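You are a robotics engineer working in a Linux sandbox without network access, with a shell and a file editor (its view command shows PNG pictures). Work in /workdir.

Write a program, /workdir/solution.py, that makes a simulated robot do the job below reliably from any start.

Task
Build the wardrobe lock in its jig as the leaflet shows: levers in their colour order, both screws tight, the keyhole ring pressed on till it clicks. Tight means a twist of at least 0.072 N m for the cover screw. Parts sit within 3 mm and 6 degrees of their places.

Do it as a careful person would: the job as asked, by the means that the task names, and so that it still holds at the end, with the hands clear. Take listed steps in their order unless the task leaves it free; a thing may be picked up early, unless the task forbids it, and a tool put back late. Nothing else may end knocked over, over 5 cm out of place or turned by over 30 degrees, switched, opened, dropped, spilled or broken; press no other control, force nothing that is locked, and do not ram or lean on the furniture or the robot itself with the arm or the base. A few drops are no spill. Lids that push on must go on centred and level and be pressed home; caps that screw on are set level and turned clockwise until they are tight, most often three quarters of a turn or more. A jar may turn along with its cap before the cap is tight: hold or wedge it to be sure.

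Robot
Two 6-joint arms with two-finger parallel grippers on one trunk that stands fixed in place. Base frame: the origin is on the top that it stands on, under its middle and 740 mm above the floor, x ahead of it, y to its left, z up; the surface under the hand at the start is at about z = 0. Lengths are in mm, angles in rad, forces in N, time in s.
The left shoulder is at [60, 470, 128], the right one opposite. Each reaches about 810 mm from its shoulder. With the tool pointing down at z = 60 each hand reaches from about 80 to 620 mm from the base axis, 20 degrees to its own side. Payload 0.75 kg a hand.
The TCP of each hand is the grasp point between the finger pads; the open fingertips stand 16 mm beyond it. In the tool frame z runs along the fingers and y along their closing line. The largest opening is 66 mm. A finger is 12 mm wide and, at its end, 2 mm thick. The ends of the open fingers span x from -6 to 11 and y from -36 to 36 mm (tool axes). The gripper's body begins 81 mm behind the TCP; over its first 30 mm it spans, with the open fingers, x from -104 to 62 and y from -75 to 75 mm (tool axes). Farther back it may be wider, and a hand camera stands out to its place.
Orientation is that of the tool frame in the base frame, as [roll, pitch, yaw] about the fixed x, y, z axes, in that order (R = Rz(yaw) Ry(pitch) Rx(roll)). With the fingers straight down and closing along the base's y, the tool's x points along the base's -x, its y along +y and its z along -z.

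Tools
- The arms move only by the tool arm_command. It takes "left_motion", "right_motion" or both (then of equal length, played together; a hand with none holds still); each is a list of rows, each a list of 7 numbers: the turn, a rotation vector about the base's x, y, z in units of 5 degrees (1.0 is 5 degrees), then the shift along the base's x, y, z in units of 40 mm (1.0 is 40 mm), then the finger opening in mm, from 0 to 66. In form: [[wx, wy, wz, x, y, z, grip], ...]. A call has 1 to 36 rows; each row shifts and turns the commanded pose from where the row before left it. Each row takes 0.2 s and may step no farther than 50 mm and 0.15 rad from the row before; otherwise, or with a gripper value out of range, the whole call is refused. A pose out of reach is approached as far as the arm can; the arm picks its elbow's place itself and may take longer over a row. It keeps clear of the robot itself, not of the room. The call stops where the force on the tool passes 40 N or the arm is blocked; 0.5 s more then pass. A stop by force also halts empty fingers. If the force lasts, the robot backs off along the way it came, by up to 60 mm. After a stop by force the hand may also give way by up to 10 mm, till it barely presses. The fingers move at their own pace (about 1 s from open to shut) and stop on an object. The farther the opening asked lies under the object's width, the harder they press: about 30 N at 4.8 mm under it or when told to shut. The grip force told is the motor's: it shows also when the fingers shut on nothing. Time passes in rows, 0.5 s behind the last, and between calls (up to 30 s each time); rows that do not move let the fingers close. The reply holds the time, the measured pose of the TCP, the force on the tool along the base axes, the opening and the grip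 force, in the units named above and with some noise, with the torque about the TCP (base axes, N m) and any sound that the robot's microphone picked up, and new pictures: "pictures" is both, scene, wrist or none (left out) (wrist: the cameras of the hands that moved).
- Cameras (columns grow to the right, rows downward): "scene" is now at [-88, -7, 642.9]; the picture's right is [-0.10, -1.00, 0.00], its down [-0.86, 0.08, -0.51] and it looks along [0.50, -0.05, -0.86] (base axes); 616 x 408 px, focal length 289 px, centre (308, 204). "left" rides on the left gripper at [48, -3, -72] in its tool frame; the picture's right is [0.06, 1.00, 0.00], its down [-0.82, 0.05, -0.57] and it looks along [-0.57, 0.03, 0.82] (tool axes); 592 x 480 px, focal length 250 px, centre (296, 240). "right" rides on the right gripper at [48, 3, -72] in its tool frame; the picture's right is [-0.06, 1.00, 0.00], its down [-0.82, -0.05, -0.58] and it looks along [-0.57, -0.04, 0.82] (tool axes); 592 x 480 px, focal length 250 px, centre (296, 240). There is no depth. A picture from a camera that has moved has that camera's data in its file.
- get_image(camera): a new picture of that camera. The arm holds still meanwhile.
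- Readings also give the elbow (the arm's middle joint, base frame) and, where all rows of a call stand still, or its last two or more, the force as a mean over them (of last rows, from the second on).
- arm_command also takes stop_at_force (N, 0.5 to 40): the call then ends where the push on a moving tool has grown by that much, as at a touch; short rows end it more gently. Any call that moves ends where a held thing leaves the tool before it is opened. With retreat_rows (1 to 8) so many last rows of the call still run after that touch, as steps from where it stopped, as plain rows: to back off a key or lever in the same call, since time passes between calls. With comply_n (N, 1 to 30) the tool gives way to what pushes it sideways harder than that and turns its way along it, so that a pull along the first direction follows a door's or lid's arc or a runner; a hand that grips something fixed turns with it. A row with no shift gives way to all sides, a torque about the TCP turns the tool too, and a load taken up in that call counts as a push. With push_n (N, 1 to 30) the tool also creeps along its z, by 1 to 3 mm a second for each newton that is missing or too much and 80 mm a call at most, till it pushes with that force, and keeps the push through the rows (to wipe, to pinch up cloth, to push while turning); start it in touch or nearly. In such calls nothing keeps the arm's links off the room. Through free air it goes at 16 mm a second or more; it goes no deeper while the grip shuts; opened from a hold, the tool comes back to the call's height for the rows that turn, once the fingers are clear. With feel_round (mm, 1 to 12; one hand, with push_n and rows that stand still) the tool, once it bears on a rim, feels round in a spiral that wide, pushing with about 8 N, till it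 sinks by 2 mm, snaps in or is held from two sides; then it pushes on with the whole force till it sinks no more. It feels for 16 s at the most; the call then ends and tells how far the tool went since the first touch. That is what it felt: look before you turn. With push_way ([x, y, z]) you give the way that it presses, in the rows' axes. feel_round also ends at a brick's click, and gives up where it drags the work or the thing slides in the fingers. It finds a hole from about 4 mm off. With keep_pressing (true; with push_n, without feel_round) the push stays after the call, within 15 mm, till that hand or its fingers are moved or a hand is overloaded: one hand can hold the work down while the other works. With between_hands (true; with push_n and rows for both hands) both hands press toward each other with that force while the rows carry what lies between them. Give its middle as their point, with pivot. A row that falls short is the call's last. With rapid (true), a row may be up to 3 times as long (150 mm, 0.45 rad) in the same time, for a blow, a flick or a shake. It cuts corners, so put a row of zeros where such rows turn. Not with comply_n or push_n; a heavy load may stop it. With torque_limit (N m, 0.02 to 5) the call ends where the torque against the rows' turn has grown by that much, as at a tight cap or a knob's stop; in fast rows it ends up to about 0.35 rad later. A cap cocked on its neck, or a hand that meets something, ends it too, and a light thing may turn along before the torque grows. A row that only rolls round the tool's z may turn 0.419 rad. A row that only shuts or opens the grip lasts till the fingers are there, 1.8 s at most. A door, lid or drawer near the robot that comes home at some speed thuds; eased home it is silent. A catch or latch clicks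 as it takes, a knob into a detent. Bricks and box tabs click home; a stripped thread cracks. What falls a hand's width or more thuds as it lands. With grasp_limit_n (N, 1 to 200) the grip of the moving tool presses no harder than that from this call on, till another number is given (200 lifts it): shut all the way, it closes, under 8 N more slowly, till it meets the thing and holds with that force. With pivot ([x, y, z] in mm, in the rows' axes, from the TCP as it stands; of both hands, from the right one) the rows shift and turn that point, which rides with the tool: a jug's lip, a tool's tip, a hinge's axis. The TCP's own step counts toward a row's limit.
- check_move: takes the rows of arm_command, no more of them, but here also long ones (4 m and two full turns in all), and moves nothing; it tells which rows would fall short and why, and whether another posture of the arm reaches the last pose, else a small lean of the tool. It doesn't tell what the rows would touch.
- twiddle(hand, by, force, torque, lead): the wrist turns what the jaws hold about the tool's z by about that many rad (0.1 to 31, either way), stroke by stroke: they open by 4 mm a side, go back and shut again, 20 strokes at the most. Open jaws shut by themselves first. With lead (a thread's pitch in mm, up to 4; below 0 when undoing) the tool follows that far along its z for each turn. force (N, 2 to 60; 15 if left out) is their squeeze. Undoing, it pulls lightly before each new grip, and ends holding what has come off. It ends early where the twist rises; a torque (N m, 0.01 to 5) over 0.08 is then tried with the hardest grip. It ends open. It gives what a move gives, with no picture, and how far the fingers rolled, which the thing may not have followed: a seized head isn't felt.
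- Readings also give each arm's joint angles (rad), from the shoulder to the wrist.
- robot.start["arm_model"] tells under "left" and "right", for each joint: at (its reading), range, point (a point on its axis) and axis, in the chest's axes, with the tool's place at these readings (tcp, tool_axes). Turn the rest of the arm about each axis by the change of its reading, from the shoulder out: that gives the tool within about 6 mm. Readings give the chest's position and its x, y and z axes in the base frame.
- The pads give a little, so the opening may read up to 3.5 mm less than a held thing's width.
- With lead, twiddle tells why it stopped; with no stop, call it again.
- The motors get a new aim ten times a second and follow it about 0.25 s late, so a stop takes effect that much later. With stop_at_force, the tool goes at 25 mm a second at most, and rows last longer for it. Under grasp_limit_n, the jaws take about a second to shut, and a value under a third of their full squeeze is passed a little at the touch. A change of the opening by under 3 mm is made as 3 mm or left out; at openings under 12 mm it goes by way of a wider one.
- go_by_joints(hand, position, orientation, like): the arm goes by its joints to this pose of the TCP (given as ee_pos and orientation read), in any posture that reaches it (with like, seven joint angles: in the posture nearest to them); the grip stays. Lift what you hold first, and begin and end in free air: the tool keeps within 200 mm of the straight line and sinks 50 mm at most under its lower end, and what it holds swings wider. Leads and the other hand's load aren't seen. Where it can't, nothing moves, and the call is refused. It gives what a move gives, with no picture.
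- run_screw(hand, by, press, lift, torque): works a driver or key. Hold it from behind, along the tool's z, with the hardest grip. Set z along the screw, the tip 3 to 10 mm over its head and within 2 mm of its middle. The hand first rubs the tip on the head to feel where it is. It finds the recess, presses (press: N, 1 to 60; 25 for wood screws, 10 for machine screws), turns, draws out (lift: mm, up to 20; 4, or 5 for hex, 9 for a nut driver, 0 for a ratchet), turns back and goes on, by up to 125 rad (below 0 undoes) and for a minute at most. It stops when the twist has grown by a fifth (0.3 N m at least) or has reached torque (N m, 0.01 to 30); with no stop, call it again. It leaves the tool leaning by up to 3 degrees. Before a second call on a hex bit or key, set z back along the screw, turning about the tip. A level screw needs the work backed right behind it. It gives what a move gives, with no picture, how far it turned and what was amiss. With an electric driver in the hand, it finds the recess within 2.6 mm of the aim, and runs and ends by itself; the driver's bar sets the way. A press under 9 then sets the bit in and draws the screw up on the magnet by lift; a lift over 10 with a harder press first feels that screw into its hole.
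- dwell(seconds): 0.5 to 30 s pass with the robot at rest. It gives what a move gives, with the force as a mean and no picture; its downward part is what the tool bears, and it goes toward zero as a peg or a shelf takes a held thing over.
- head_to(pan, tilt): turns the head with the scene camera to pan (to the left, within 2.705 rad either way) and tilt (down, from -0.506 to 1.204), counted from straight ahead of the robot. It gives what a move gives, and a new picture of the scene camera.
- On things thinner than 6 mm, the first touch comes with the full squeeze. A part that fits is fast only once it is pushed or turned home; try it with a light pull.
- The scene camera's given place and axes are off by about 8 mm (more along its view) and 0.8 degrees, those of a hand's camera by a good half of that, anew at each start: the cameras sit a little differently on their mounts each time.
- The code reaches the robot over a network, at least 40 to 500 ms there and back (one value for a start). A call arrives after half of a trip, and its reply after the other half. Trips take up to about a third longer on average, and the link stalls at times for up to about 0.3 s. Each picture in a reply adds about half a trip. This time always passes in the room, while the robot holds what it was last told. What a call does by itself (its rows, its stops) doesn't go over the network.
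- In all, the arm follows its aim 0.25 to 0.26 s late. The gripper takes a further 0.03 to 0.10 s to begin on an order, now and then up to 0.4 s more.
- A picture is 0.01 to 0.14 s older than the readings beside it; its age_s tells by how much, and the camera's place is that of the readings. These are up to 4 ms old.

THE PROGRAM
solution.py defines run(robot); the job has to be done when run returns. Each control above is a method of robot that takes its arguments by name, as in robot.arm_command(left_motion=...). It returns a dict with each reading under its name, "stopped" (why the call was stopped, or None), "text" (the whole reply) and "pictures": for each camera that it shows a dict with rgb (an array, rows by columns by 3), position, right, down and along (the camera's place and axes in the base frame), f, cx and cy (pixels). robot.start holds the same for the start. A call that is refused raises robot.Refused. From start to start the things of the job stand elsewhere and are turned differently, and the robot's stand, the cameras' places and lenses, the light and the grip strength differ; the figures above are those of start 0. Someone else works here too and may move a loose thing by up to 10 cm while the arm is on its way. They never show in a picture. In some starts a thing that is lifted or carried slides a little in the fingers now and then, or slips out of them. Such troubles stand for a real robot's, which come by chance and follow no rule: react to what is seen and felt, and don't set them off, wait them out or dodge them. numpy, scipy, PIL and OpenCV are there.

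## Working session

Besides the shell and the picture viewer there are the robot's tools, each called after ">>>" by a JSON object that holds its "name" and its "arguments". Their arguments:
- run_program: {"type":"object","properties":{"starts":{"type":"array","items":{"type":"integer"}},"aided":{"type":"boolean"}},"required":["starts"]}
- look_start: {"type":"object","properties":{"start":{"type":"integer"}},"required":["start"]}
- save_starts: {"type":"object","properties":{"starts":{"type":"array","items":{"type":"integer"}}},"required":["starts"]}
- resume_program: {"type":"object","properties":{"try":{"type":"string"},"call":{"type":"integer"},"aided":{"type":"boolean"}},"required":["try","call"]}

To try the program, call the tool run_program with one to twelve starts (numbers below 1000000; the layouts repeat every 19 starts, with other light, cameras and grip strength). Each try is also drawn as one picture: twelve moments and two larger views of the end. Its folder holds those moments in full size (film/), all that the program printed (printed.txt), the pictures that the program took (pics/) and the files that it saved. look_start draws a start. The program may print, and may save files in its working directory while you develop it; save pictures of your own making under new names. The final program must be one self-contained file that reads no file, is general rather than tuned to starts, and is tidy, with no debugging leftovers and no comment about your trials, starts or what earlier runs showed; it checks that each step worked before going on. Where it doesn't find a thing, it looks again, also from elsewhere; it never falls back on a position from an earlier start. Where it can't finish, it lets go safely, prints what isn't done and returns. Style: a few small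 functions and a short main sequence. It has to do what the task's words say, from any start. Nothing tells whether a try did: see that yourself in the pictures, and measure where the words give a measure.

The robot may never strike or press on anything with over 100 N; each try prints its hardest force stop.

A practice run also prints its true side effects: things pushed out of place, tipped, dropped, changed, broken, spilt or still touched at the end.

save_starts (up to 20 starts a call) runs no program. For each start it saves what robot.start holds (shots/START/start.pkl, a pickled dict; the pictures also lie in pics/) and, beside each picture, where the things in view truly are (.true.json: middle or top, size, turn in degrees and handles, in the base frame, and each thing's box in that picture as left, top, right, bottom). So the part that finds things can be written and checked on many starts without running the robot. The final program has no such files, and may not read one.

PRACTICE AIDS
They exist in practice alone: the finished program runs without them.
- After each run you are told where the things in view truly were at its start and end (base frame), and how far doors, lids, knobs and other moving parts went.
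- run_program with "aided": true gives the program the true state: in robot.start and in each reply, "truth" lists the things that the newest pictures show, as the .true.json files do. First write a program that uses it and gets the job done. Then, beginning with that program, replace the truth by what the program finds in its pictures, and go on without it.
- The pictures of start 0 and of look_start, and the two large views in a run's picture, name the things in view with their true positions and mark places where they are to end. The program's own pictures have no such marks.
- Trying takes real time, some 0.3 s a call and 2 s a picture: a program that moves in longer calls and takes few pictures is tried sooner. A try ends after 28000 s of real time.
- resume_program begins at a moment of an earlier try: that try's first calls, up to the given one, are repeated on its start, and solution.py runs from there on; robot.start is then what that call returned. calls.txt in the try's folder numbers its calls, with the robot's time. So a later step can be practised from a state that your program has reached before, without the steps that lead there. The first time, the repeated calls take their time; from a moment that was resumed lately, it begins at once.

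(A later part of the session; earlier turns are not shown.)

>>> {"name": "run_program", "arguments": {"starts": [3,4,7,15,18,8], "aided": true}}

```text
start 3: the program ran to its end; ended at 2360 s after 792 calls; force stops 1, the hardest at 43 N; side effects: none; picture: runs/042_start3/film.png
truly, at the start (base frame, mm): lock case middle [214.0, -266.0, 27.0], turned 90.0 degrees; lock bolt middle [313.0, -239.0, 31.0], turned -90.0 degrees; guide sleeve middle [155.0, 87.0, 9.0], turned 66.0 degrees; key barrel middle [328.0, 73.0, 14.0], turned 80.0 degrees; red lock lever middle [352.0, 250.0, 23.0], turned -90.0 degrees; white lock lever middle [233.0, 178.0, 23.0], turned -93.0 degrees; blue lock lever middle [293.0, 250.0, 23.0], turned -89.0 degrees; purple lock lever middle [352.0, 158.0, 23.0], turned -90.0 degrees; green lock lever middle [230.0, 258.0, 23.0], turned -90.0 degrees; black lock lever middle [295.0, 169.0, 23.0], turned -89.0 degrees; lock cover middle [388.0, -247.0, 23.0], turned -90.0 degrees; cover screw middle [462.0, -295.0, 4.0], turned -47.0 degrees; keyhole ring middle [442.0, -14.0, 4.0], turned 49.0 degrees; lock leaflet middle [582.0, -30.0, 133.0], turned -90.0 degrees; cross screwdriver middle [378.0, -397.0, 15.0], turned 26.0 degrees; new spring middle [243.0, 510.0, 20.0], turned -90.0 degrees
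truly, at the end (base frame, mm): lock case middle [253.0, -29.0, 27.0], turned -90.0 degrees; lock bolt middle [313.0, -239.0, 31.0], turned -90.0 degrees; red lock lever middle [352.0, 250.0, 23.0], turned -90.0 degrees; white lock lever middle [233.0, 178.0, 23.0], turned -93.0 degrees; blue lock lever middle [293.0, 250.0, 23.0], turned -89.0 degrees; purple lock lever middle [352.0, 158.0, 23.0], turned -90.0 degrees; green lock lever middle [230.0, 258.0, 23.0], turned -90.0 degrees; black lock lever middle [295.0, 169.0, 23.0], turned -89.0 degrees; lock cover middle [253.0, -30.0, 34.0], turned -89.0 degrees; keyhole ring middle [236.0, -30.0, 39.0], turned 97.0 degrees; cross screwdriver middle [307.0, -424.0, 15.0], turned 22.0 degrees; new spring middle [243.0, 510.0, 20.0], turned -90.0 degrees; latch tongue middle [293.0, 690.0, 87.0], turned -90.0 degrees; bridge plate middle [283.0, 690.0, 92.0], turned -90.0 degrees; handle leaflet middle [582.0, 690.0, 133.0], turned -90.0 degrees
the second screw was not found
cpu 210 looks 210 calls 792

start 4: the program ran to its end; ended at 1971 s after 705 calls; force stops 0; side effects: none; picture: runs/042_start4/film.png
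truly, at the start (base frame, mm): lock case middle [90.0, -142.0, 21.0], turned 14.0 degrees; lock bolt middle [227.0, -188.0, 21.0], turned -83.0 degrees; guide sleeve middle [73.0, 222.0, 9.0], turned 141.0 degrees; key barrel middle [276.0, -42.0, 14.0], turned 150.0 degrees; red lock lever middle [301.0, 308.0, 23.0], turned -90.0 degrees; white lock lever middle [182.0, 208.0, 23.0], turned -90.0 degrees; blue lock lever middle [240.0, 308.0, 23.0], turned -90.0 degrees; purple lock lever middle [301.0, 223.0, 23.0], turned -92.0 degrees; green lock lever middle [182.0, 302.0, 23.0], turned -86.0 degrees; black lock lever middle [241.0, 208.0, 23.0], turned -90.0 degrees; lock cover middle [338.0, -190.0, 23.0], turned -90.0 degrees; cover screw middle [360.0, 75.0, 4.0], turned -166.0 degrees; cover screw middle [282.0, 120.0, 4.0], turned -22.0 degrees; keyhole ring middle [280.0, 11.0, 4.0], turned -79.0 degrees; lock leaflet middle [503.0, 42.0, 133.0], turned -86.0 degrees; cross screwdriver middle [336.0, -294.0, 15.0], turned 3.0 degrees
truly, at the end (base frame, mm): lock case middle [203.0, 20.0, 27.0], turned -90.0 degrees; lock bolt middle [227.0, -188.0, 21.0], turned -83.0 degrees; key barrel middle [187.0, 21.0, 29.0], turned 166.0 degrees; red lock lever middle [301.0, 308.0, 23.0], turned -90.0 degrees; white lock lever middle [182.0, 208.0, 23.0], turned -90.0 degrees; blue lock lever middle [240.0, 308.0, 23.0], turned -90.0 degrees; purple lock lever middle [301.0, 223.0, 23.0], turned -92.0 degrees; green lock lever middle [182.0, 302.0, 23.0], turned -86.0 degrees; black lock lever middle [241.0, 208.0, 23.0], turned -90.0 degrees; lock cover middle [204.0, 21.0, 34.0], turned -92.0 degrees; cover screw middle [299.0, -43.0, 4.0], turned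 -35.0 degrees; cover screw middle [185.0, -20.0, 32.0], turned -46.0 degrees; keyhole ring middle [187.0, 21.0, 39.0], turned -65.0 degrees; cross screwdriver middle [330.0, -292.0, 15.0], turned 2.0 degrees; new spring middle [193.0, 560.0, 20.0], turned -90.0 degrees; handle leaflet middle [532.0, 740.0, 133.0], turned -90.0 degrees
the first screw could not be picked up
cpu 184 looks 157 calls 705

start 7: the program ran to its end; ended at 1985 s after 857 calls; force stops 0; side effects: none; picture: runs/042_start7/film.png
truly, at the start (base frame, mm): lock case middle [156.0, -214.0, 22.0], turned -3.0 degrees; lock bolt middle [313.0, -239.0, 31.0], turned -90.0 degrees; guide sleeve middle [103.0, -35.0, 9.0], turned 35.0 degrees; key barrel middle [165.0, 74.0, 14.0], turned -16.0 degrees; red lock lever middle [354.0, 255.0, 23.0], turned -85.0 degrees; white lock lever middle [231.0, 178.0, 23.0], turned -84.0 degrees; blue lock lever middle [296.0, 244.0, 23.0], turned -89.0 degrees; purple lock lever middle [352.0, 158.0, 23.0], turned -90.0 degrees; green lock lever middle [235.0, 265.0, 23.0], turned -94.0 degrees; black lock lever middle [291.0, 158.0, 23.0], turned -90.0 degrees; lock cover middle [391.0, -237.0, 23.0], turned -87.0 degrees; keyhole ring middle [444.0, -69.0, 4.0], turned 67.0 degrees; lock leaflet middle [582.0, -30.0, 133.0], turned -90.0 degrees; new spring middle [243.0, 510.0, 20.0], turned -90.0 degrees; cross screwdriver middle [353.0, -401.0, 15.0], turned 30.0 degrees
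truly, at the end (base frame, mm): lock case middle [253.0, -29.0, 27.0], turned -89.0 degrees; lock bolt middle [313.0, -239.0, 31.0], turned -90.0 degrees; key barrel middle [237.0, -29.0, 29.0], turned -10.0 degrees; red lock lever middle [354.0, 255.0, 23.0], turned -85.0 degrees; white lock lever middle [231.0, 178.0, 23.0], turned -84.0 degrees; blue lock lever middle [296.0, 244.0, 23.0], turned -89.0 degrees; purple lock lever middle [352.0, 158.0, 23.0], turned -90.0 degrees; green lock lever middle [235.0, 265.0, 23.0], turned -94.0 degrees; black lock lever middle [291.0, 158.0, 23.0], turned -90.0 degrees; lock cover middle [254.0, -29.0, 34.0], turned -90.0 degrees; cover screw middle [237.0, -65.0, 39.0], turned -47.0 degrees; keyhole ring middle [237.0, -29.0, 39.0], turned -51.0 degrees; cross screwdriver middle [349.0, -402.0, 15.0], turned 29.0 degrees; new spring middle [243.0, 510.0, 20.0], turned -90.0 degrees; bridge plate middle [283.0, 690.0, 92.0], turned -90.0 degrees; latch tongue middle [293.0, 690.0, 87.0], turned -90.0 degrees
the first screw could not be seated
cpu 187 looks 208 calls 857

start 15: the program ran to its end; ended at 1917 s after 741 calls; force stops 0; side effects: none; picture: runs/042_start15/film.png
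truly, at the start (base frame, mm): lock case middle [389.0, -1.0, 24.0], turned -133.0 degrees; lock bolt middle [275.0, -194.0, 21.0], turned -86.0 degrees; guide sleeve middle [452.0, 325.0, 9.0], turned -7.0 degrees; key barrel middle [158.0, -8.0, 14.0], turned -51.0 degrees; red lock lever middle [350.0, 291.0, 23.0], turned -89.0 degrees; white lock lever middle [232.0, 208.0, 23.0], turned -90.0 degrees; blue lock lever middle [290.0, 308.0, 23.0], turned -90.0 degrees; purple lock lever middle [334.0, 209.0, 13.0], turned -88.0 degrees; green lock lever middle [236.0, 293.0, 23.0], turned -90.0 degrees; black lock lever middle [290.0, 227.0, 23.0], turned -87.0 degrees; lock cover middle [388.0, -192.0, 23.0], turned -96.0 degrees; cover screw middle [432.0, 150.0, 4.0], turned 0.0 degrees; keyhole ring middle [181.0, 79.0, 4.0], turned 70.0 degrees; lock leaflet middle [575.0, -27.0, 133.0], turned -88.0 degrees; new spring middle [243.0, 560.0, 20.0], turned -90.0 degrees; cross screwdriver middle [334.0, -354.0, 15.0], turned -5.0 degrees
truly, at the end (base frame, mm): lock case middle [253.0, 20.0, 27.0], turned -89.0 degrees; lock bolt middle [275.0, -194.0, 21.0], turned -86.0 degrees; key barrel middle [237.0, 20.0, 29.0], turned 25.0 degrees; red lock lever middle [350.0, 291.0, 23.0], turned -89.0 degrees; white lock lever middle [232.0, 208.0, 23.0], turned -90.0 degrees; blue lock lever middle [290.0, 308.0, 23.0], turned -90.0 degrees; purple lock lever middle [334.0, 209.0, 13.0], turned -88.0 degrees; green lock lever middle [236.0, 293.0, 23.0], turned -90.0 degrees; black lock lever middle [290.0, 227.0, 23.0], turned -87.0 degrees; lock cover middle [253.0, 20.0, 34.0], turned -89.0 degrees; cover screw middle [345.0, 110.0, 4.0], turned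 -153.0 degrees; cover screw middle [233.0, 60.0, 37.0], turned 67.0 degrees; keyhole ring middle [236.0, 20.0, 39.0], turned 44.0 degrees; cross screwdriver middle [329.0, -355.0, 15.0], turned -8.0 degrees; new spring middle [243.0, 560.0, 20.0], turned -90.0 degrees; latch tongue middle [293.0, 740.0, 87.0], turned -90.0 degrees
the first screw could not be picked up
the second screw could not be picked up
cpu 179 looks 189 calls 741

start 18: the program ran to its end; ended at 2037 s after 885 calls; force stops 0; side effects: none; picture: runs/042_start18/film.png
truly, at the start (base frame, mm): lock case middle [164.0, -149.0, 22.0], turned -109.0 degrees; lock bolt middle [313.0, -189.0, 31.0], turned -90.0 degrees; guide sleeve middle [254.0, 139.0, 9.0], turned -161.0 degrees; key barrel middle [140.0, 49.0, 14.0], turned 104.0 degrees; red lock lever middle [354.0, 314.0, 23.0], turned -86.0 degrees; white lock lever middle [234.0, 220.0, 23.0], turned -92.0 degrees; blue lock lever middle [290.0, 308.0, 23.0], turned -90.0 degrees; purple lock lever middle [352.0, 208.0, 23.0], turned -90.0 degrees; green lock lever middle [230.0, 308.0, 23.0], turned -90.0 degrees; black lock lever middle [292.0, 204.0, 23.0], turned -86.0 degrees; lock cover middle [396.0, -187.0, 23.0], turned -93.0 degrees; cover screw middle [336.0, 53.0, 4.0], turned -155.0 degrees; keyhole ring middle [75.0, 188.0, 4.0], turned 0.0 degrees; lock leaflet middle [547.0, -15.0, 133.0], turned -91.0 degrees; new spring middle [243.0, 560.0, 20.0], turned -90.0 degrees; cross screwdriver middle [254.0, -358.0, 15.0], turned 23.0 degrees
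truly, at the end (base frame, mm): lock case middle [254.0, 20.0, 27.0], turned -90.0 degrees; lock bolt middle [313.0, -189.0, 31.0], turned -90.0 degrees; key barrel middle [237.0, 20.0, 29.0], turned 99.0 degrees; red lock lever middle [354.0, 314.0, 23.0], turned -86.0 degrees; white lock lever middle [234.0, 220.0, 23.0], turned -92.0 degrees; blue lock lever middle [290.0, 308.0, 23.0], turned -90.0 degrees; purple lock lever middle [352.0, 208.0, 23.0], turned -90.0 degrees; green lock lever middle [230.0, 308.0, 23.0], turned -90.0 degrees; black lock lever middle [292.0, 204.0, 23.0], turned -86.0 degrees; lock cover middle [254.0, 19.0, 34.0], turned -90.0 degrees; cover screw middle [245.0, 65.0, 39.0], turned -88.0 degrees; keyhole ring middle [238.0, 19.0, 39.0], turned 30.0 degrees; cross screwdriver middle [255.0, -360.0, 15.0], turned 20.0 degrees; new spring middle [243.0, 560.0, 20.0], turned -90.0 degrees; latch tongue middle [293.0, 740.0, 87.0], turned -90.0 degrees; bridge plate middle [283.0, 740.0, 92.0], turned -90.0 degrees
the first screw could not be seated
the second screw could not be picked up
cpu 212 looks 205 calls 885

start 8: the program ran to its end; ended at 1578 s after 577 calls; force stops 0; side effects: none; picture: runs/042_start8/film.png
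truly, at the start (base frame, mm): lock case middle [231.0, -304.0, 27.0], turned 132.0 degrees; lock bolt middle [313.0, -339.0, 31.0], turned -90.0 degrees; guide sleeve middle [451.0, 3.0, 9.0], turned 73.0 degrees; key barrel middle [445.0, -145.0, 14.0], turned 151.0 degrees; red lock lever middle [351.0, 158.0, 23.0], turned -90.0 degrees; white lock lever middle [231.0, 62.0, 23.0], turned -97.0 degrees; blue lock lever middle [294.0, 149.0, 23.0], turned -87.0 degrees; purple lock lever middle [324.0, 53.0, 13.0], turned -82.0 degrees; green lock lever middle [230.0, 158.0, 23.0], turned -90.0 degrees; black lock lever middle [291.0, 58.0, 23.0], turned -90.0 degrees; lock cover middle [390.0, -346.0, 23.0], turned -90.0 degrees; keyhole ring middle [445.0, 61.0, 4.0], turned 109.0 degrees; cross screwdriver middle [312.0, -512.0, 15.0], turned 32.0 degrees; lock leaflet middle [582.0, -130.0, 133.0], turned -90.0 degrees; new spring middle [243.0, 410.0, 20.0], turned -90.0 degrees
truly, at the end (base frame, mm): lock case middle [254.0, -130.0, 27.0], turned -90.0 degrees; lock bolt middle [313.0, -339.0, 31.0], turned -90.0 degrees; key barrel middle [237.0, -130.0, 29.0], turned 19.0 degrees; red lock lever middle [351.0, 158.0, 23.0], turned -90.0 degrees; white lock lever middle [231.0, 62.0, 23.0], turned -97.0 degrees; blue lock lever middle [294.0, 149.0, 23.0], turned -87.0 degrees; purple lock lever middle [324.0, 53.0, 13.0], turned -82.0 degrees; green lock lever middle [230.0, 158.0, 23.0], turned -90.0 degrees; black lock lever middle [291.0, 58.0, 23.0], turned -90.0 degrees; lock cover middle [254.0, -129.0, 34.0], turned -90.0 degrees; cover screw middle [235.0, -89.0, 33.0], turned -44.0 degrees; cover screw middle [236.0, -171.0, 34.0],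 turned -77.0 degrees; keyhole ring middle [237.0, -130.0, 39.0], turned 53.0 degrees; cross screwdriver middle [313.0, -515.0, 15.0], turned 32.0 degrees; bridge plate middle [283.0, 590.0, 92.0], turned -90.0 degrees; latch tongue middle [293.0, 590.0, 87.0], turned -90.0 degrees
cpu 146 looks 149 calls 577
```

```bash
cd /workdir; for s in 8 4; do echo "######## $s"; awk '/done cover/{f=1} f' runs/042_start$s/notes.txt | grep -v "settle\| miss\| held" | cut -c1-330 | sed 's/  */ /g'; done
```

```text
######## 8
185/52 ==== done cover
189/54 inspect first screw 0.67 0.24 [ 14.7 -106.3 8.5]
193/56 inspect first screw 0.72 0.72 [ 7.5 1.2 -0.2]
193/56 plan right 1.93 40.00
195/57 hover 0.67 64 [0.2 0.3 0.1]
199/57 grip 0.68 7.70 [-0.4 0.2 -0.7]
208/59 eased 0.94
210/60 [([234, -89, 37], 31, 0)]
210/60 lower 0 -1.37 [-0.3 0.8] [5.2 6.4 7.6]
215/61 seated 0.80 0.67 [-0.7 -0.4 -0.7] [ 0.1 -0.3 -0. ] [([234, -89, 37], 31, 0)]
224/62 spun 0.22 7.70 [0.3 0.7 0.2] 7.90 [0.2 1. 1.2] 153.85 0.04
227/63 [([235, -89, 36], 81, 0)]
235/63 spun 0.18 7.90 [0.9 0.4 0.1] 7.90 [0.6 1.1 1.2] 154.26 0.08
238/64 [([235, -89, 35], 133, 0)]
246/64 !! arm_command stopped in row 33 (right hand): the torque grew by the amount asked; the commanded pose is now the measured one []
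246/64 spun -0.39 7.90 [ 0.2 -0. -0.8] 7.90 [ 0.1 -0.3 1.3] 89.07 -0.06
249/65 [([234, -89, 35], -109, 0)]
260/65 spun 0.05 7.70 [-0.5 0.1 0.2] 7.70 [0.5 0.5 1.1] 154.18 0.01
263/66 [([235, -89, 34], -54, 0)]
271/66 spun 0.34 7.70 [0.3 0.6 0.3] 7.70 [0.6 0.7 0.8] 154.45 0.02
274/67 [([236, -89, 34], -5, 0)]
282/67 spun 0.23 7.90 [ 0. -0.1 0.1] 7.90 [0.4 0.3 0.9] 153.87 0.08
285/68 [([235, -89, 33], 48, 0)]
293/68 !! arm_command stopped in row 13 (right hand): the torque grew by the amount asked; the commanded pose is now the measured one []
293/68 spun -0.81 7.70 [ 0.2 0. -0.8] 7.70 [-0.8 0.1 0.3] -61.10 -0.11
296/69 [([234, -89, 33], -44, 0)]
296/69 ==== done first screw
300/71 inspect second screw 0.67 0.23 [ 74.8 -121.2 8.6]
304/73 inspect second screw 0.72 0.27 [-31. -18.4 -28.8]
332/85 inspect second screw 0.78 0.72 [ 7.8 0.4 -0.3]
332/85 plan right 1.95 40.00
334/86 hover 0.10 66 [-10.2 -6.1 0.1]
338/88 again second screw 0.12 [79.9 40. -1.2]
342/90 inspect second screw 0.78 0.10 [-80.5 -55.4 -29.4]
346/92 inspect second screw 0.61 0.18 [-184.9 93.7 -29.1]
372/102 inspect second screw 0.71 0.71 [8.4 0. 0.1]
372/102 plan right 2.16 40.00
374/103 hover 0.64 65 [0.2 0.3 0.2]
378/103 grip 0.76 7.70 [-0.7 0.1 -0.4]
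390/107 eased -0.60
391/108 [([235, -171, 37], 44, 0)]
391/108 lower 0 -0.60 [-0.1 0.2] [4.9 8.5 6.6]
396/109 seated 0.80 0.80 [-0.2 0.8 1.7] [ 0.2 -0. 0.1] [([234, -89, 33], -44, 0), ([234, -171, 37], 44, 0)]
404/110 !! arm_command stopped in row 28 (right hand): the torque grew by the amount asked; the commanded pose is now the measured one []
404/110 spun -0.31 7.90 [ 0.8 -0.3 -0.5] 7.90 [0.2 0.2 0.4] 50.44 -0.05
407/111 [([234, -89, 33], -44, 0), ([235, -171, 36], -159, 0)]
413/111 !! arm_command stopped in row 14 (right hand): the torque grew by the amount asked; the commanded pose is now the measured one []
413/111 spun -0.41 7.70 [-0.8 -0.2 -0.4] 7.70 [-0.3 1. 0.3] -57.96 -0.01
416/112 [([235, -171, 36], 104, 0)]
422/112 !! arm_command stopped in row 17 (right hand): the torque grew by the amount asked; the commanded pose is now the measured one []
422/112 spun 0.01 7.70 [ 0.2 -0.2 -0.2] 7.70 [0.4 0.2 0.6] -38.73 -0.02
425/113 [([234, -89, 33], -44, 0), ([235, -171, 36], -10, 0)]
432/113 spun 0.72 7.90 [ 0.1 -0.2 1.8] 7.90 [0.3 0.1 2. ] 154.26 -0.03
435/114 [([235, -171, 35], 40, 0)]
444/114 spun 0.09 7.70 [ 1.1 0.2 -0. ] 7.70 [0.4 0.7 0.2] 154.08 -0.01
447/115 [([235, -171, 35], 94, 0)]
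455/115 !! arm_command stopped in row 23 (right hand): the torque grew by the amount asked; the commanded pose is now the measured one []
455/115 spun -0.22 7.70 [ 0.8 0.6 -0.4] 7.70 [-0.1 0. 0.4] 17.68 -0.09
458/116 [([235, -171, 34], -77, 0)]
458/116 ==== done second screw
462/118 inspect screwdriver 0.42 0.20 [-272.4 107.8 -4.6]
467/120 inspect screwdriver 0.38 0.15 [-293.4 489.7 -2.7]
474/122 !! arm_command None ["right hand out of reach, approached as far as the arm can: row 26 (row 26: the arm would meet the robot's body; short by 9.0 mm and 0.035 rad)"]
494/131 inspect screwdriver 0.69 0.67 [ 9.7 2.1 -3.6]
494/131 plan right 1.33 87.00
496/132 hover 0.67 344 [ 0.5 -0.1 0.2]
501/132 grip 0.30 33.10 [-0.2 0. 0.5]
505/132 swung [ 4.5 -0.6 13.9 -1.3 2.1 0.8] 32.80
509/133 upright 0.61 231 [ -9.3 10.2 169.8] [ 1.1 -0.3 5.4] [([264, -187, 158], 134, 86)] [ 8. -1.4 1.4]
509/133 ==== done driver
512/133 swung [-1.4 0.9 -4.5 0.6 -1.2 0.1] 31.70
517/134 back [([313, -515, 15], 32, 22)] [ 8.7 5.1 -3.6]
522/136 inspect keyhole ring 0.70 0.60 [5.6 4.5 1.3]
522/136 plan left 1.24 20.00
524/137 hover 0.56 139 [ 0.4 0.1 -0.2]
528/137 grip 0.62 19.30 [ 0.3 0.2 -0.6]
536/139 lower 0 4.61 [ 2.5 -2.9] [ 3.7 -13.7 17.5]
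549/142 lower 0.72 5.76 [ 1.8 -2.7] [ 0.4 -2.4 13.4]
562/145 lower 0.69 1.30 [ 1.4 -0.6] [-1.1 -1.8 12.5]
567/146 seated 0.69 0.69 [-0.2 0.6 2.6] [ 0.5 -0.7 -0. ] [([237, -130, 40], 53, 0)]
574/147 )) heard: snap
574/147 pressed 20 1.77 [-1.3 -0.9 -0.6 -0.1 -0.7 0.2] [ 0.2 1.7 25.3] 13.00 heard: snap
576/148 [([237, -130, 39], 53, 0)]
######## 4
212/54 ==== done cover
216/56 inspect first screw 0.68 0.19 [-236.4 -272.6 -0.1]
220/58 inspect first screw 0.64 0.33 [-128.6 -239. 0.3]
247/70 inspect first screw 0.72 0.61 [ 3.1 -0.2 0.3]
247/70 plan left 15.71 75.00
249/71 hover 0.77 75 [-0.4 0.8 0.1]
253/71 grip -0.34 7.80 [ 1.2 -0.7 0.5]
254/71 relay 1.99 [301.8 -47.5 1.4]
264/73 again first screw 0.63 [3.2 1. 0.3]
264/73 plan left 1.77 40.00
266/74 hover 0.68 67 [-1. 0. 0.]
275/76 again first screw 0.67 [1.7 0.8 0.4]
275/76 plan left 2.32 -50.00
278/77 hover 0.68 73 [ 1.2 0.1 -0. ]
288/79 again first screw 0.68 [2.3 0.6 0.7]
288/79 plan left 3.04 40.00
290/80 hover 0.61 65 [0.2 0.8 0. ]
300/82 again first screw 0.68 [ 3.4 0.8 -0.4]
300/82 plan left 3.52 40.00
302/83 hover 0.56 67 [-0. -0.5 -0. ]
312/85 again first screw 0.62 [ 3.3 0.8 -0.1]
312/85 plan left 3.55 -50.00
315/86 hover 0.59 60 [-1.6 0.1 0.1]
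328/88 again first screw 0.64 [2.7 1. 1.3]
328/88 plan right 3.57 -50.00
331/89 hover 0.67 71 [0.7 0.3 0.1]
341/91 again first screw 0.63 [2.2 0.6 0.9]
341/91 plan right 4.53 -50.00
344/92 hover 0.63 36 [ 0.1 -0.1 0. ]
360/94 inspect second screw 0.72 0.43 [130.4 -36.7 9.1]
364/96 inspect second screw 0.68 0.73 [ 2.3 -0.2 -0.7]
364/96 plan left 1.97 40.00
366/97 hover 0.68 63 [ 1.2 0.4 -0.1]
374/97 grip 1.30 7.90 [-1.5 -0.8 -0.4]
393/100 eased 0.85
395/101 [([185, -21, 38], 14, 1)]
395/101 lower 0 0.30 [0.3 0. ] [-2.4 2.9 7.4]
400/102 seated 0.69 0.69 [0.3 0.4 0.3] [-0.1 -0.2 -0.1] [([299, -43, 4], -35, 75), ([185, -20, 37], 13, 0)]
412/103 spun -0.15 7.80 [1.1 0.1 0.3] 7.80 [0.3 1.3 1.1] 153.69 -0.01
415/104 [([185, -21, 36], 66, 0)]
425/104 !! arm_command stopped in row 22 (right hand): the torque grew by the amount asked; the commanded pose is now the measured one []
425/104 spun 0.07 7.80 [ 0.7 0.5 -0. ] 7.80 [ 0.7 -0.2 3.4] 4.84 -0.08
428/105 [([185, -21, 36], -93, 0)]
437/105 spun 0.04 7.70 [0.8 0. 3.8] 7.40 [1.2 0.7 3.9] 153.46 0.04
440/106 [([186, -21, 35], -41, 0)]
449/106 spun -0.04 7.90 [ 0.2 -1.6 0. ] 7.90 [ 1.2 -1.1 0.7] 153.67 0.05
452/107 [([186, -21, 34], 12, 0)]
460/107 spun 0.15 7.80 [1.8 2.2 2. ] 7.80 [1. 3.1 3.5] 153.52 -0.03
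463/108 [([186, -21, 34], 64, 0)]
473/108 spun 0.17 7.40 [1.7 1.5 2.2] 7.30 [1.2 2.1 2.4] 153.38 0.00
476/109 [([186, -21, 33], 119, 0)]
485/109 spun 0.18 7.80 [ 0.8 -0.3 -0.1] 7.80 [ 0.8 -0.2 -0.1] 152.94 0.10
488/110 [([186, -21, 32], 174, 0)]
497/110 !! arm_command stopped in row 23 (right hand): the torque grew by the amount asked; the commanded pose is now the measured one []
497/110 spun 0.57 7.70 [0.9 0. 0.4] 7.30 [0.9 0.8 4.6] 7.67 -0.05
500/111 [([185, -21, 32], 12, 0)]
500/111 ==== done second screw
500/111 inspect screwdriver 0.46 0.00 [159.6 287.3 116.7]
504/113 inspect screwdriver 0.44 0.24 [-123.9 179.6 1.4]
531/124 inspect screwdriver 0.79 0.59 [ 0.6 -1.1 -3.3]
531/124 plan right 0.37 87.00
533/125 hover 0.64 348 [ 0.9 1.5 -0.6]
537/125 grip 0.14 32.20 [-0.1 -0.1 -0. ]
541/125 swung [ 3. -0.3 14.5 -0.6 2.2 -0. ] 31.70
545/126 upright 0.71 225 [-10.4 -1.6 167.3] [-1.8 -0.1 2.5] [([215, -37, 161], 86, 85)] [ 2.2 -3.9 2.2]
545/126 ==== done driver
560/127 tip 0.65 [ -9.8 -0.9 167.6]
563/128 down [ 1.1 -0.1 1.1] q6 -156.4 lag -1 [ 5.5 17.1 10.8] -0.030 [([186, -21, 32], 13, 0)]
565/129 loaded [1. 0.3 1. ] q6 -156.7 lag 3 [ 4.3 16.1 14.3] -0.050 [([186, -21, 32], 13, 0)]
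566/129 rolled [1.6 0. 1.3] q6 -136.8 lag 6 [ -2.6 -10.3 -2. ] 0.020 [([186, -21, 32], 13, 0)]
567/129 rolled [3. 0.5 1. ] q6 -116.7 lag 5 [-0.6 -3. 1.1] 0.100 [([186, -21, 32], 13, 0)]
568/129 rolled [ 4.7 -0.6 1.1] q6 -96.1 lag -4 [ -4.3 -19.1 -8.6] 0.110 [([186, -21, 32], 13, 0)]
569/129 rolled [ 4.5 -1.5 1.4] q6 -76.3 lag 1 [ -5.3 -20.4 -7.4] 0.070 [([186, -21, 32], 13, 0)]
570/129 rolled [ 3.4 -1.4 1.5] q6 -56.5 lag 5 [ -6.4 -20.9 -5.7] 0.040 [([186, -21, 32], 13, 0)]
571/129 rolled [ 4.3 -0.5 1.9] q6 -36.4 lag 4 [ -7.5 -20.4 -5.5] 0.020 [([186, -21, 32], 13, 0)]
572/129 rolled [5.2 1.6 1.8] q6 -16.4 lag 5 [-2.9 -7.4 -0.8] -0.020 [([186, -21, 32], 13, 0)]
573/129 rolled [6.2 0.2 2.3] q6 3.3 lag 12 [-1.3 -1.4 2.1] 0.030 [([186, -21, 32], 13, 0)]
574/129 rolled [ 6.2 -1. 2.5] q6 23.4 lag 11 [-4.6 -6.9 -1.9] 0.010 [([186, -21, 32], 13, 0)]
584/130 tip 0.67 [ -8.5 2.4 167.4]
588/131 down [1.1 1.8 0.7] q6 -155.8 lag -1 [ 4. 15.9 13.2] 0.010 [([186, -21, 32], 13, 0)]
590/132 loaded [1.2 1.7 0.7] q6 -155.9 lag 2 [ 2.5 11.7 13. ] 0.000 [([186, -21, 32], 13, 0)]
591/132 rolled [1.7 1.1 1. ] q6 -136.0 lag 5 [-1.9 -5.9 4.1] 0.050 [([186, -21, 32], 13, 0)]
592/132 rolled [ 2. 0.1 -0.3] q6 -116.0 lag 5 [ -3.4 -14. -4.5] 0.060 [([186, -21, 32], 13, 0)]
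593/132 !! arm_command stopped in row 11 (right hand): the torque grew by the amount asked; the commanded pose is now the measured one []
593/132 rolled [ 1.2 -0. -0.3] q6 -101.9 lag 0 [1.2 8.6 6.9] -0.030 [([185, -20, 32], -2, 0)]
595/133 again [ 1.4 -0. -0.3] q6 -102.0 lag 2 [ 4.7 14.9 16.2] 0.000 [([185, -21, 32], -2, 0)]
596/133 step [ 1.3 -0.2 -0.3] q6 -101.9 lag 11 [ 4.1 12.8 17. ] 0.110 [([185, -20, 32], -2, 0)]
597/133 step [ 1.7 0. -0.3] q6 -101.4 lag 11 [ 3.6 12.9 15.8] 0.140 [([185, -20, 32], -2, 0)]
598/133 step [ 1.5 0.1 -0.3] q6 -101.1 lag 17 [ 3.2 12. 15. ] 0.220 [([185, -20, 32], -2, 0)]
599/133 step [ 1.5 0.3 -0.3] q6 -100.9 lag 24 [ 2.5 9.8 14.4] 0.150 [([185, -20, 32], -2, 0)]
600/133 step [ 1.4 0. -0.3] q6 -100.2 lag 21 [ 2.8 9.7 12.5] 0.170 [([185, -20, 32], -3, 0)]
601/133 step [ 1.3 -0. -0.3] q6 -99.5 lag 19 [-0.4 -0.6 6.8] 0.190 [([185, -20, 32], -3, 0)]
602/133 step [ 1.4 0.2 -0.3] q6 -98.9 lag 18 [ 2.3 10. 13.7] 0.260 [([185, -20, 32], -4, 0)]
603/133 step [ 1.3 -0. -0.3] q6 -98.2 lag 16 [ 1. -1.1 7.4] 0.230 [([185, -20, 32], -5, 0)]
604/133 step [ 1.5 0.1 -0.3] q6 -96.6 lag 18 [-0.7 -3.2 6.2] 0.240 [([185, -20, 32], -6, 0)]
605/133 step [ 1.9 -0.3 -0.3] q6 -94.9 lag 18 [ 2.5 7.5 13.9] 0.260 [([185, -20, 32], -8, 0)]
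606/133 step [ 1.9 -0.3 -0.3] q6 -93.3 lag 21 [ -3.5 -13.4 -1.4] 0.250 [([185, -20, 32], -9, 0)]
607/133 step [ 1.7 -0.3 -0.3] q6 -91.7 lag 22 [ -3.2 -13.6 -1.2] 0.260 [([185, -20, 32], -11, 0)]
608/133 step [ 1.5 -0.5 -0.3] q6 -89.8 lag 20 [-2.5 -7.8 1.1] 0.270 [([185, -20, 32], -13, 0)]
609/133 step [ 1.4 -0.8 -0.2] q6 -88.3 lag 23 [ -3.1 -13.5 -2.8] 0.250 [([184, -20, 32], -14, 0)]
610/133 step [ 1.4 -0.6 -0.1] q6 -86.5 lag 22 [ -3.5 -13.6 -3.4] 0.320 [([184, -20, 32], -16, 0)]
611/133 step [ 1.3 -0.5 -0.2] q6 -84.9 lag 24 [ 2.7 6.9 13.2] 0.330 [([184, -20, 32], -18, 0)]
612/133 step [ 1.4 0.1 -0.4] q6 -79.9 lag 27 [ 1.5 4.9 10.9] 0.410 [([184, -20, 32], -22, 0)]
613/133 step [ 1.8 0.4 -0.5] q6 -75.2 lag 34 [ 3.8 13.3 17.7] 0.360 [([184, -20, 32], -27, 0)]
614/133 step [ 2. 0.7 -0.3] q6 -70.0 lag 34 [ 0.1 -2.1 5.7] 0.450 [([184, -20, 32], -32, 0)]
615/133 step [ 2. 0.5 -0.3] q6 -64.9 lag 36 [-1.1 -2. 5. ] 0.480 [([184, -20, 32], -37, 0)]
616/133 step [ 2.3 0.5 -0.4] q6 -59.9 lag 38 [ -4.3 -14.2 -1.6] 0.470 [([184, -20, 32], -42, 0)]
617/133 step [ 1.7 1.3 -0.7] q6 -54.8 lag 39 [-1.5 -7.9 3.1] 0.560 [([184, -20, 32], -47, 0)]
623/133 swung [-0.1 0.5 -5.9 -0.4 -1.4 0.3] 31.70
628/134 back [([330, -292, 15], 2, 0)] [ 6.6 -3.1 -3.3]
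632/136 inspect keyhole ring 0.82 0.27 [ 4.8 -3.2 -0.2]
637/138 inspect keyhole ring 0.51 0.27 [ 24.7 190.5 9.7]
671/151 inspect keyhole ring 0.80 0.73 [2.2 0.4 0.4]
671/151 plan right 0.02 -0.00
673/152 hover 0.75 145 [0. 0.6 0.1]
677/152 grip -0.14 20.40 [-0.1 -1.3 0.6]
699/155 )) heard: snap
699/155 lower 0 0.75 [0.4 0.8] [ 1.6 6.3 14. ]
704/156 seated 0.79 0.79 [1.1 0.8 1. ] [ 0.4 0.6 -0. ] [([187, 21, 39], -65, 0)]
```

```bash
cd /workdir && for s in 7 3; do echo "######## $s"; awk '/done cover/{f=1} f' runs/042_start$s/notes.txt | grep -v "settle\| miss\| held\|spun\|rolled\| step" | cut -c1-400 | sed 's/  */ /g; s/stopped in row.*the torque grew.*/TQ/'; done
```

```text
######## 7
169/46 ==== done cover
173/48 inspect first screw 0.63 0.31 [ -64.2 -245.3 0.7]
178/50 inspect first screw 0.68 0.68 [ 3.8 -1.9 0.9]
178/50 plan left 1.89 40.00
180/51 hover 0.28 65 [ 9.5 -0.7 0.1]
184/53 again first screw 0.35 [ 26.8 130.2 -1.2]
189/55 inspect first screw 0.63 0.18 [ -45.6 -161.9 -0.6]
194/57 inspect first screw 0.68 0.29 [ 26.2 159.7 9.4]
220/68 inspect first screw 0.73 0.67 [ 4.4 -1.4 -0.2]
220/68 plan left 2.10 40.00
223/69 hover 0.65 63 [-0.1 0.8 -0.1]
228/69 grip 0.58 8.00 [-0.2 -0.4 -0.5]
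234/71 eased 1.84
236/72 [([234, 10, 40], -44, 2)]
236/72 lower 0 1.33 [ 1.1 -0.2] [ 0.4 -13.6 13.9]
241/73 seated 0.30 0.30 [1.1 0.6 0.1] [ 0. -0. 0.] [([169, -20, 4], 116, 75), ([237, 12, 38], -47, 65)]
245/75 inspect first screw 0.73 0.24 [-44.1 143.2 -23.2]
250/77 inspect first screw 0.72 0.65 [ 2.7 -0.9 0.5]
250/77 plan right 2.69 45.00
252/78 hover 0.63 67 [-0.1 0. 0.2]
261/78 grip 1.83 7.60 [-2.4 1.9 -1.6]
273/80 eased 4.69
275/81 [([233, 9, 42], -179, 0), ([237, 12, 38], -48, 30)]
275/81 lower 0 4.49 [ 0.4 -0.1] [-0.6 16.3 13.7]
283/83 eased 5.11
285/84 [([234, 9, 42], -178, 1), ([237, 12, 37], -48, 32)]
285/84 lower 0 4.21 [ 0.4 -0.2] [-1.6 10.3 14.5]
304/87 eased 6.01
306/88 [([233, 10, 42], -178, 1), ([237, 12, 37], -48, 31)]
306/88 lower 0 3.91 [0.3 0.8] [-0.3 -2.4 6.6]
312/90 eased 3.72
314/91 [([234, 9, 42], -178, 1), ([237, 12, 37], -48, 31)]
314/91 lower 0 3.62 [0.3 0.7] [-2.8 14.7 18.6]
322/93 eased 3.96
324/94 [([236, 7, 42], -178, 0), ([238, 12, 37], -49, 32)]
324/94 lower 0 3.86 [ 0.5 -0.3] [-0.3 0.5 10.6]
330/96 eased 4.12
332/97 [([232, 9, 42], -178, 0), ([238, 12, 37], -49, 32)]
332/97 lower 0 4.03 [ 0.9 -0.3] [-1.8 2.9 13.5]
333/97 relay 2.59 [142.3 127.4 1.4]
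344/99 again first screw 0.57 [ 3.5 -0.8 0.6]
344/99 plan right 1.76 40.00
346/100 hover 0.71 64 [-0.3 0.8 0.2]
354/100 grip 1.12 8.00 [-1.5 -1.5 -0.7]
365/102 eased 4.04
367/103 [([232, 10, 42], 166, 0), ([238, 12, 37], -50, 33)]
367/103 lower 0 3.35 [0.1 1.2] [-0.4 18.9 14.8]
382/107 eased 3.53
384/108 [([233, 9, 42], 166, 1), ([238, 12, 37], -50, 33)]
384/108 lower 0 3.33 [-0. 0.4] [-1.1 14.6 14.6]
395/110 eased 3.36
397/111 [([231, 9, 42], 166, 1), ([238, 12, 37], -49, 33)]
397/111 lower 0 3.36 [ 0. -0.1] [ -1.9 -15.5 7.8]
404/113 eased 3.31
406/114 [([233, 10, 42], 166, 1), ([238, 12, 37], -49, 33)]
406/114 lower 0 3.22 [0.4 0.7] [-1.8 0.3 10.4]
413/116 eased 3.54
415/117 [([233, 9, 42], 166, 1), ([238, 12, 37], -49, 33)]
415/117 lower 0 3.34 [-0.3 1.2] [-2.5 -1.3 14.9]
429/120 eased 5.44
431/121 [([230, 11, 42], 166, 1), ([238, 12, 37], -49, 33)]
431/121 lower 0 3.54 [0.2 0.8] [-1.3 -1.5 8.3]
432/121 relay 3.27 [142.2 127.4 1.4]
443/123 again first screw 0.59 [ 4.1 -0.5 1.2]
443/123 plan right 1.66 40.00
445/124 hover 0.73 65 [-0.7 0. -0. ]
449/124 grip 0.70 8.00 [-0.2 -0.4 -0.9]
468/128 eased 3.76
470/129 [([232, 7, 42], 168, 5), ([262, 50, 21], -127, 164)]
470/129 lower 0 3.46 [0. 0.5] [-1.6 14.6 12.1]
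480/131 eased 3.37
482/132 [([232, 7, 42], 168, 5), ([262, 50, 21], -127, 164)]
482/132 lower 0 3.08 [ 0.7 -0.1] [-1.6 14.6 16.7]
487/134 eased 3.63
489/135 [([232, 7, 42], 168, 5), ([262, 50, 21], -127, 164)]
489/135 lower 0 3.53 [ 0.7 -0.1] [-1.1 2.1 14.9]
501/137 eased 4.20
503/138 [([232, 7, 42], 168, 5), ([262, 50, 21], -127, 164)]
503/138 lower 0 3.31 [-0.1 0.9] [-0.6 17.4 15.2]
511/141 eased 3.49
513/142 [([232, 7, 42], 168, 5), ([262, 50, 21], -127, 164)]
513/142 lower 0 3.29 [0.2 1.4] [-1.7 13.7 13.1]
519/144 eased 3.68
521/145 [([232, 7, 42], 168, 5), ([262, 50, 21], -127, 164)]
521/145 lower 0 3.29 [1. 0.7] [-1.6 12.3 15.1]
522/145 relay 3.20 [141.1 127.6 1.4]
533/147 again first screw 0.67 [ 3.1 1. -0.6]
538/149 inspect second screw 0.73 0.65 [ 3.1 -1.4 -1.4]
538/149 plan right 2.02 40.00
541/150 hover 0.63 63 [ 0.3 2.6 -0.1]
551/152 again second screw 0.67 [4.3 0.2 0.5]
551/152 plan left 2.09 -50.00
554/153 hover 0.59 75 [-0.9 -1.1 0. ]
560/153 grip 0.55 8.00 [-0.4 1.7 -0.7]
575/156 eased 4.17
577/157 [([237, -76, 42], 106, 17)]
577/157 lower 0 3.25 [ 0.6 -0.9] [ 1.5 -1. 9.2]
587/159 eased 3.32
589/160 [([238, -75, 42], 106, 19)]
589/160 lower 0 3.24 [ 1.6 -1.3] [ 3.2 -6. 9.3]
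601/163 eased 2.45
603/164 [([237, -73, 42], 106, 0)]
603/164 lower 0 2.46 [ 0.7 -1. ] [-0.7 0.8 10.1]
609/166 eased 2.67
611/167 [([237, -72, 42], 106, 0)]
611/167 lower 0 2.58 [ 0.3 -1.1] [ 1.6 -0.6 12. ]
620/169 eased 3.19
622/170 [([236, -70, 42], 108, 1)]
622/170 lower 0 3.31 [-0.7 -1.9] [ 2.9 -6.5 12.6]
634/173 eased 3.64
636/174 [([237, -75, 42], 109, 2)]
636/174 lower 0 3.37 [ 0.9 -1.9] [ 1.5 -5.3 10.8]
637/174 relay 2.53 [141. 127.7 1.4]
649/176 again second screw 0.59 [ 4.2 0.2 -0.3]
649/176 plan right 1.84 40.00
651/177 hover 0.57 65 [ 0.1 -1. -0.1]
658/177 grip 2.28 8.00 [-2.7 -2.5 -0.6]
678/181 eased 0.22
679/182 [([235, -71, 39], 119, 25)]
679/182 lower 0 0.22 [ 0.9 -1. ] [ 1.4 8.6 10.7]
684/183 seated 0.40 0.40 [-1. -0.9 -0.5] [0.1 0.1 0.1] [([236, -73, 38], 90, 66)]
695/185 [([238, -73, 38], 175, 40)]
706/186 [([237, -69, 38], -162, 64)]
717/187 [([237, -67, 38], -55, 69)]
728/188 [([236, -65, 38], -135, 73)]
740/189 [([239, -66, 38], -48, 75)]
753/190 [([237, -72, 39], 172, 76)]
766/191 [([236, -71, 39], -151, 76)]
779/192 [([238, -69, 39], -95, 76)]
790/193 [([237, -68, 39], -45, 76)]
790/193 ==== done second screw
794/195 inspect screwdriver 0.70 0.62 [-2.6 -4.1 -5.6]
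794/195 plan right 1.12 87.00
796/196 hover 0.66 359 [ 0.9 0.3 -1.7]
800/196 grip -0.32 32.10 [-0.3 -0.7 0.5]
804/196 swung [ 4. -1.9 13.9 -1.3 2.6 0.3] 31.70
808/197 upright 0.71 225 [-14.3 -0.4 167.3] [-2.1 -0.1 2.8] [([266, -86, 163], 99, 85)] [ 3.4 -5.1 1.9]
808/197 ==== done driver
811/197 swung [ 0.3 -0.1 -7.3 0.5 -1.6 0.1] 31.70
816/198 back [([349, -402, 15], 29, 0)] [ 1.4 -3.1 -5.6]
820/200 inspect keyhole ring 0.80 0.70 [ 2.3 -2.7 -1. ]
820/200 plan right 0.49 10.00
822/201 hover 0.76 136 [ 0.1 -0.2 0.3]
831/201 grip -0.92 19.10 [0.2 0.6 1.3]
844/204 lower 0.68 2.00 [0.6 1.5] [0.5 3.7 5.6]
849/205 seated 0.75 0.75 [0. 1.6 1.5] [ 0.7 -0.2 -0.3] [([238, -31, 56], -53, 2)]
854/206 )) heard: snap
854/206 pressed 20 1.42 [-0.4 -0.2 -0.3 0.1 -0.9 -0.2] [ 0. 1.2 23.8] 13.40 heard: snap
856/207 [([238, -31, 56], -53, 2)]
######## 3
253/69 ==== done cover
257/71 inspect first screw 0.65 0.64 [-0.3 -0.9 0.9]
257/71 plan right 1.92 40.00
260/72 hover 0.66 65 [-0.4 0.3 -0. ]
265/72 grip -0.27 7.90 [ 0.9 0.9 -0.3]
290/76 eased 2.55
292/77 [([236, 11, 40], 153, 1)]
292/77 lower 0 2.15 [-0.2 0.1] [-0.2 -1.2 6.6]
302/80 eased 4.42
304/81 [([237, 10, 42], 152, 0)]
304/81 lower 0 4.25 [0.9 0.1] [-0.6 15. 15.4]
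314/84 eased 0.34
315/85 [([235, 11, 38], 152, 1)]
315/85 lower 0 0.34 [-0. -0.2] [-0.2 5.2 4.2]
320/86 seated 0.69 0.69 [0.5 0.3 0. ] [-0.1 -0.2 -0. ] [([235, 11, 37], 148, 0)]
333/87 !! arm_command TQ
336/88 [([235, 11, 36], 15, 0)]
349/89 [([235, 11, 36], 67, 0)]
362/90 [([235, 11, 35], 121, 0)]
372/90 !! arm_command TQ
375/91 [([235, 11, 35], -67, 0)]
389/92 [([235, 11, 34], -15, 0)]
401/93 [([237, 11, 35], 36, 10)]
415/94 [([235, 11, 33], 76, 0)]
428/95 [([235, 11, 32], 148, 0)]
440/96 [([235, 11, 32], 148, 0)]
440/96 ==== done first screw
445/98 inspect second screw 0.65 0.22 [-133.5 -240.3 -19.8]
449/100 inspect second screw 0.64 0.35 [ 5.3 172.5 -18.1]
475/111 inspect second screw 0.65 0.36 [ -1.1 185.8 -18. ]
480/113 inspect second screw 0.71 0.62 [-0.7 0.1 0.2]
480/113 plan right 1.88 40.00
482/114 hover 0.62 65 [-0.6 1.2 0.1]
486/114 grip -0.86 8.10 [ 0.4 -0.6 1. ]
507/118 eased 3.23
509/119 [([234, -71, 42], 104, 13), ([235, 11, 32], 148, 0)]
509/119 lower 0 2.97 [ 0.7 -1.5] [ 2.2 8.9 13.6]
515/121 eased 3.68
517/122 [([235, -73, 40], 112, 42), ([236, 12, 32], 147, 0)]
517/122 lower 0 -0.59 [ 2.5 -3.7] [ -1.5 -11.2 10.1]
522/123 seated 0.32 0.32 [ 1. -1.3 -0.9] [0.1 0.1 0. ] [([235, -75, 38], 116, 63), ([236, 12, 32], 147, 0)]
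526/125 inspect second screw 0.65 0.37 [ -0.3 185.1 -20.3]
531/127 inspect second screw 0.71 0.31 [ 264.4 -187.4 -34.1]
558/138 inspect second screw 0.66 0.39 [ -2.1 184.3 -18. ]
562/140 inspect second screw 0.55 0.34 [ 84.1 -219.5 -24.3]
566/142 inspect second screw 0.57 0.32 [ 73.8 -207.1 -33.9]
600/157 inspect second screw 0.61 0.28 [ 83.1 -200.8 -35. ]
604/159 inspect second screw 0.56 0.34 [ -2. 185.2 -18.7]
608/161 inspect second screw 0.54 0.23 [ 227. -284. -33.7]
613/163 inspect second screw 0.57 0.37 [ 59.7 166.3 -18. ]
648/178 inspect second screw 0.67 0.00 [ 15.9 173.1 -20.9]
652/180 inspect second screw 0.61 0.33 [492.3 186.3 14.6]
656/182 inspect second screw 0.60 0.30 [304.5 173. 5.9]
661/184 inspect second screw 0.58 0.41 [ 143.6 -404.7 -16.7]
665/186 inspect second screw 0.48 0.34 [ 460.9 -359.5 5.1]
669/188 inspect screwdriver 0.59 0.62 [-1.5 -1.7 -4.8]
669/188 plan right 0.60 87.00
671/189 hover 0.62 361 [ 0.7 0.8 -1.6]
675/189 grip 0.23 31.90 [-0.1 -0.6 -0.1]
679/189 swung [ 3.7 -0.4 13.7 -0.7 2.1 0.5] 31.60
683/190 upright 0.65 223 [ -9.6 -0.2 167.7] [-0.6 -0.2 3. ] [([265, -87, 158], 92, 86)] [-0.2 -3.8 2.4]
683/190 ==== done driver
696/191 tip 0.64 [ -4.9 -0.1 172.6]
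698/192 !! run_screw the twist has grown []
698/192 turned: 0.035 | stopped: the twist has grown
699/193 run [31.9 32.6 5.7] q6 33.5 lag 0 [1.6 6.5 6.3] -0.020 [([234, 11, 32], 134, 0)]
716/194 tip 0.54 [ 30.3 -3.7 168.2]
718/195 !! run_screw the bit has slid off the head []
718/195 turned: 0.0 | stopped: the bit has slid off the head
719/196 run [23.2 83.1 0.5] q6 -0.3 lag 0 [-2.7 -5.5 -8.1] -0.070 []
726/196 !! arm_command stopped in row 24 (right hand): the force on the tool passed its limit at 43 N (the readings are from after the stop); the commanded pose is now the measured one []
726/196 swung [-31.8 -0.4 -99.2 0.5 -18.9 0.4] 25.10
731/197 back [([307, -424, 15], 22, 22)] [69.5 25.3 -4.8]
735/199 inspect keyhole ring 0.71 0.65 [-0.3 -0.3 -0.1]
735/199 plan right 0.79 10.00
737/200 hover 0.69 145 [0.2 0.1 0.5]
747/202 again keyhole ring 0.68 [-0.1 -0.3 -0.3]
747/202 plan right 1.15 -20.00
749/203 hover 0.70 144 [ 0.2 0. -0. ]
754/203 grip 0.32 19.20 [-0.3 -3.6 0.2]
777/206 lower 0 -1.44 [1. 2.2] [0.9 3.1 8.7]
782/207 seated 0.76 0.76 [ 0.6 0.5 -0. ] [0.8 1.5 0.1] [([236, -31, 40], 97, 0)]
789/208 )) heard: snap
789/208 pressed 20 1.58 [-0.6 -0.5 0.7 0.1 -1. -0.1] [ 0. 1.7 23. ] 13.70 heard: snap | stops so far: 1, the hardest at 43 N
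791/209 [([236, -30, 39], 97, 0)]
```

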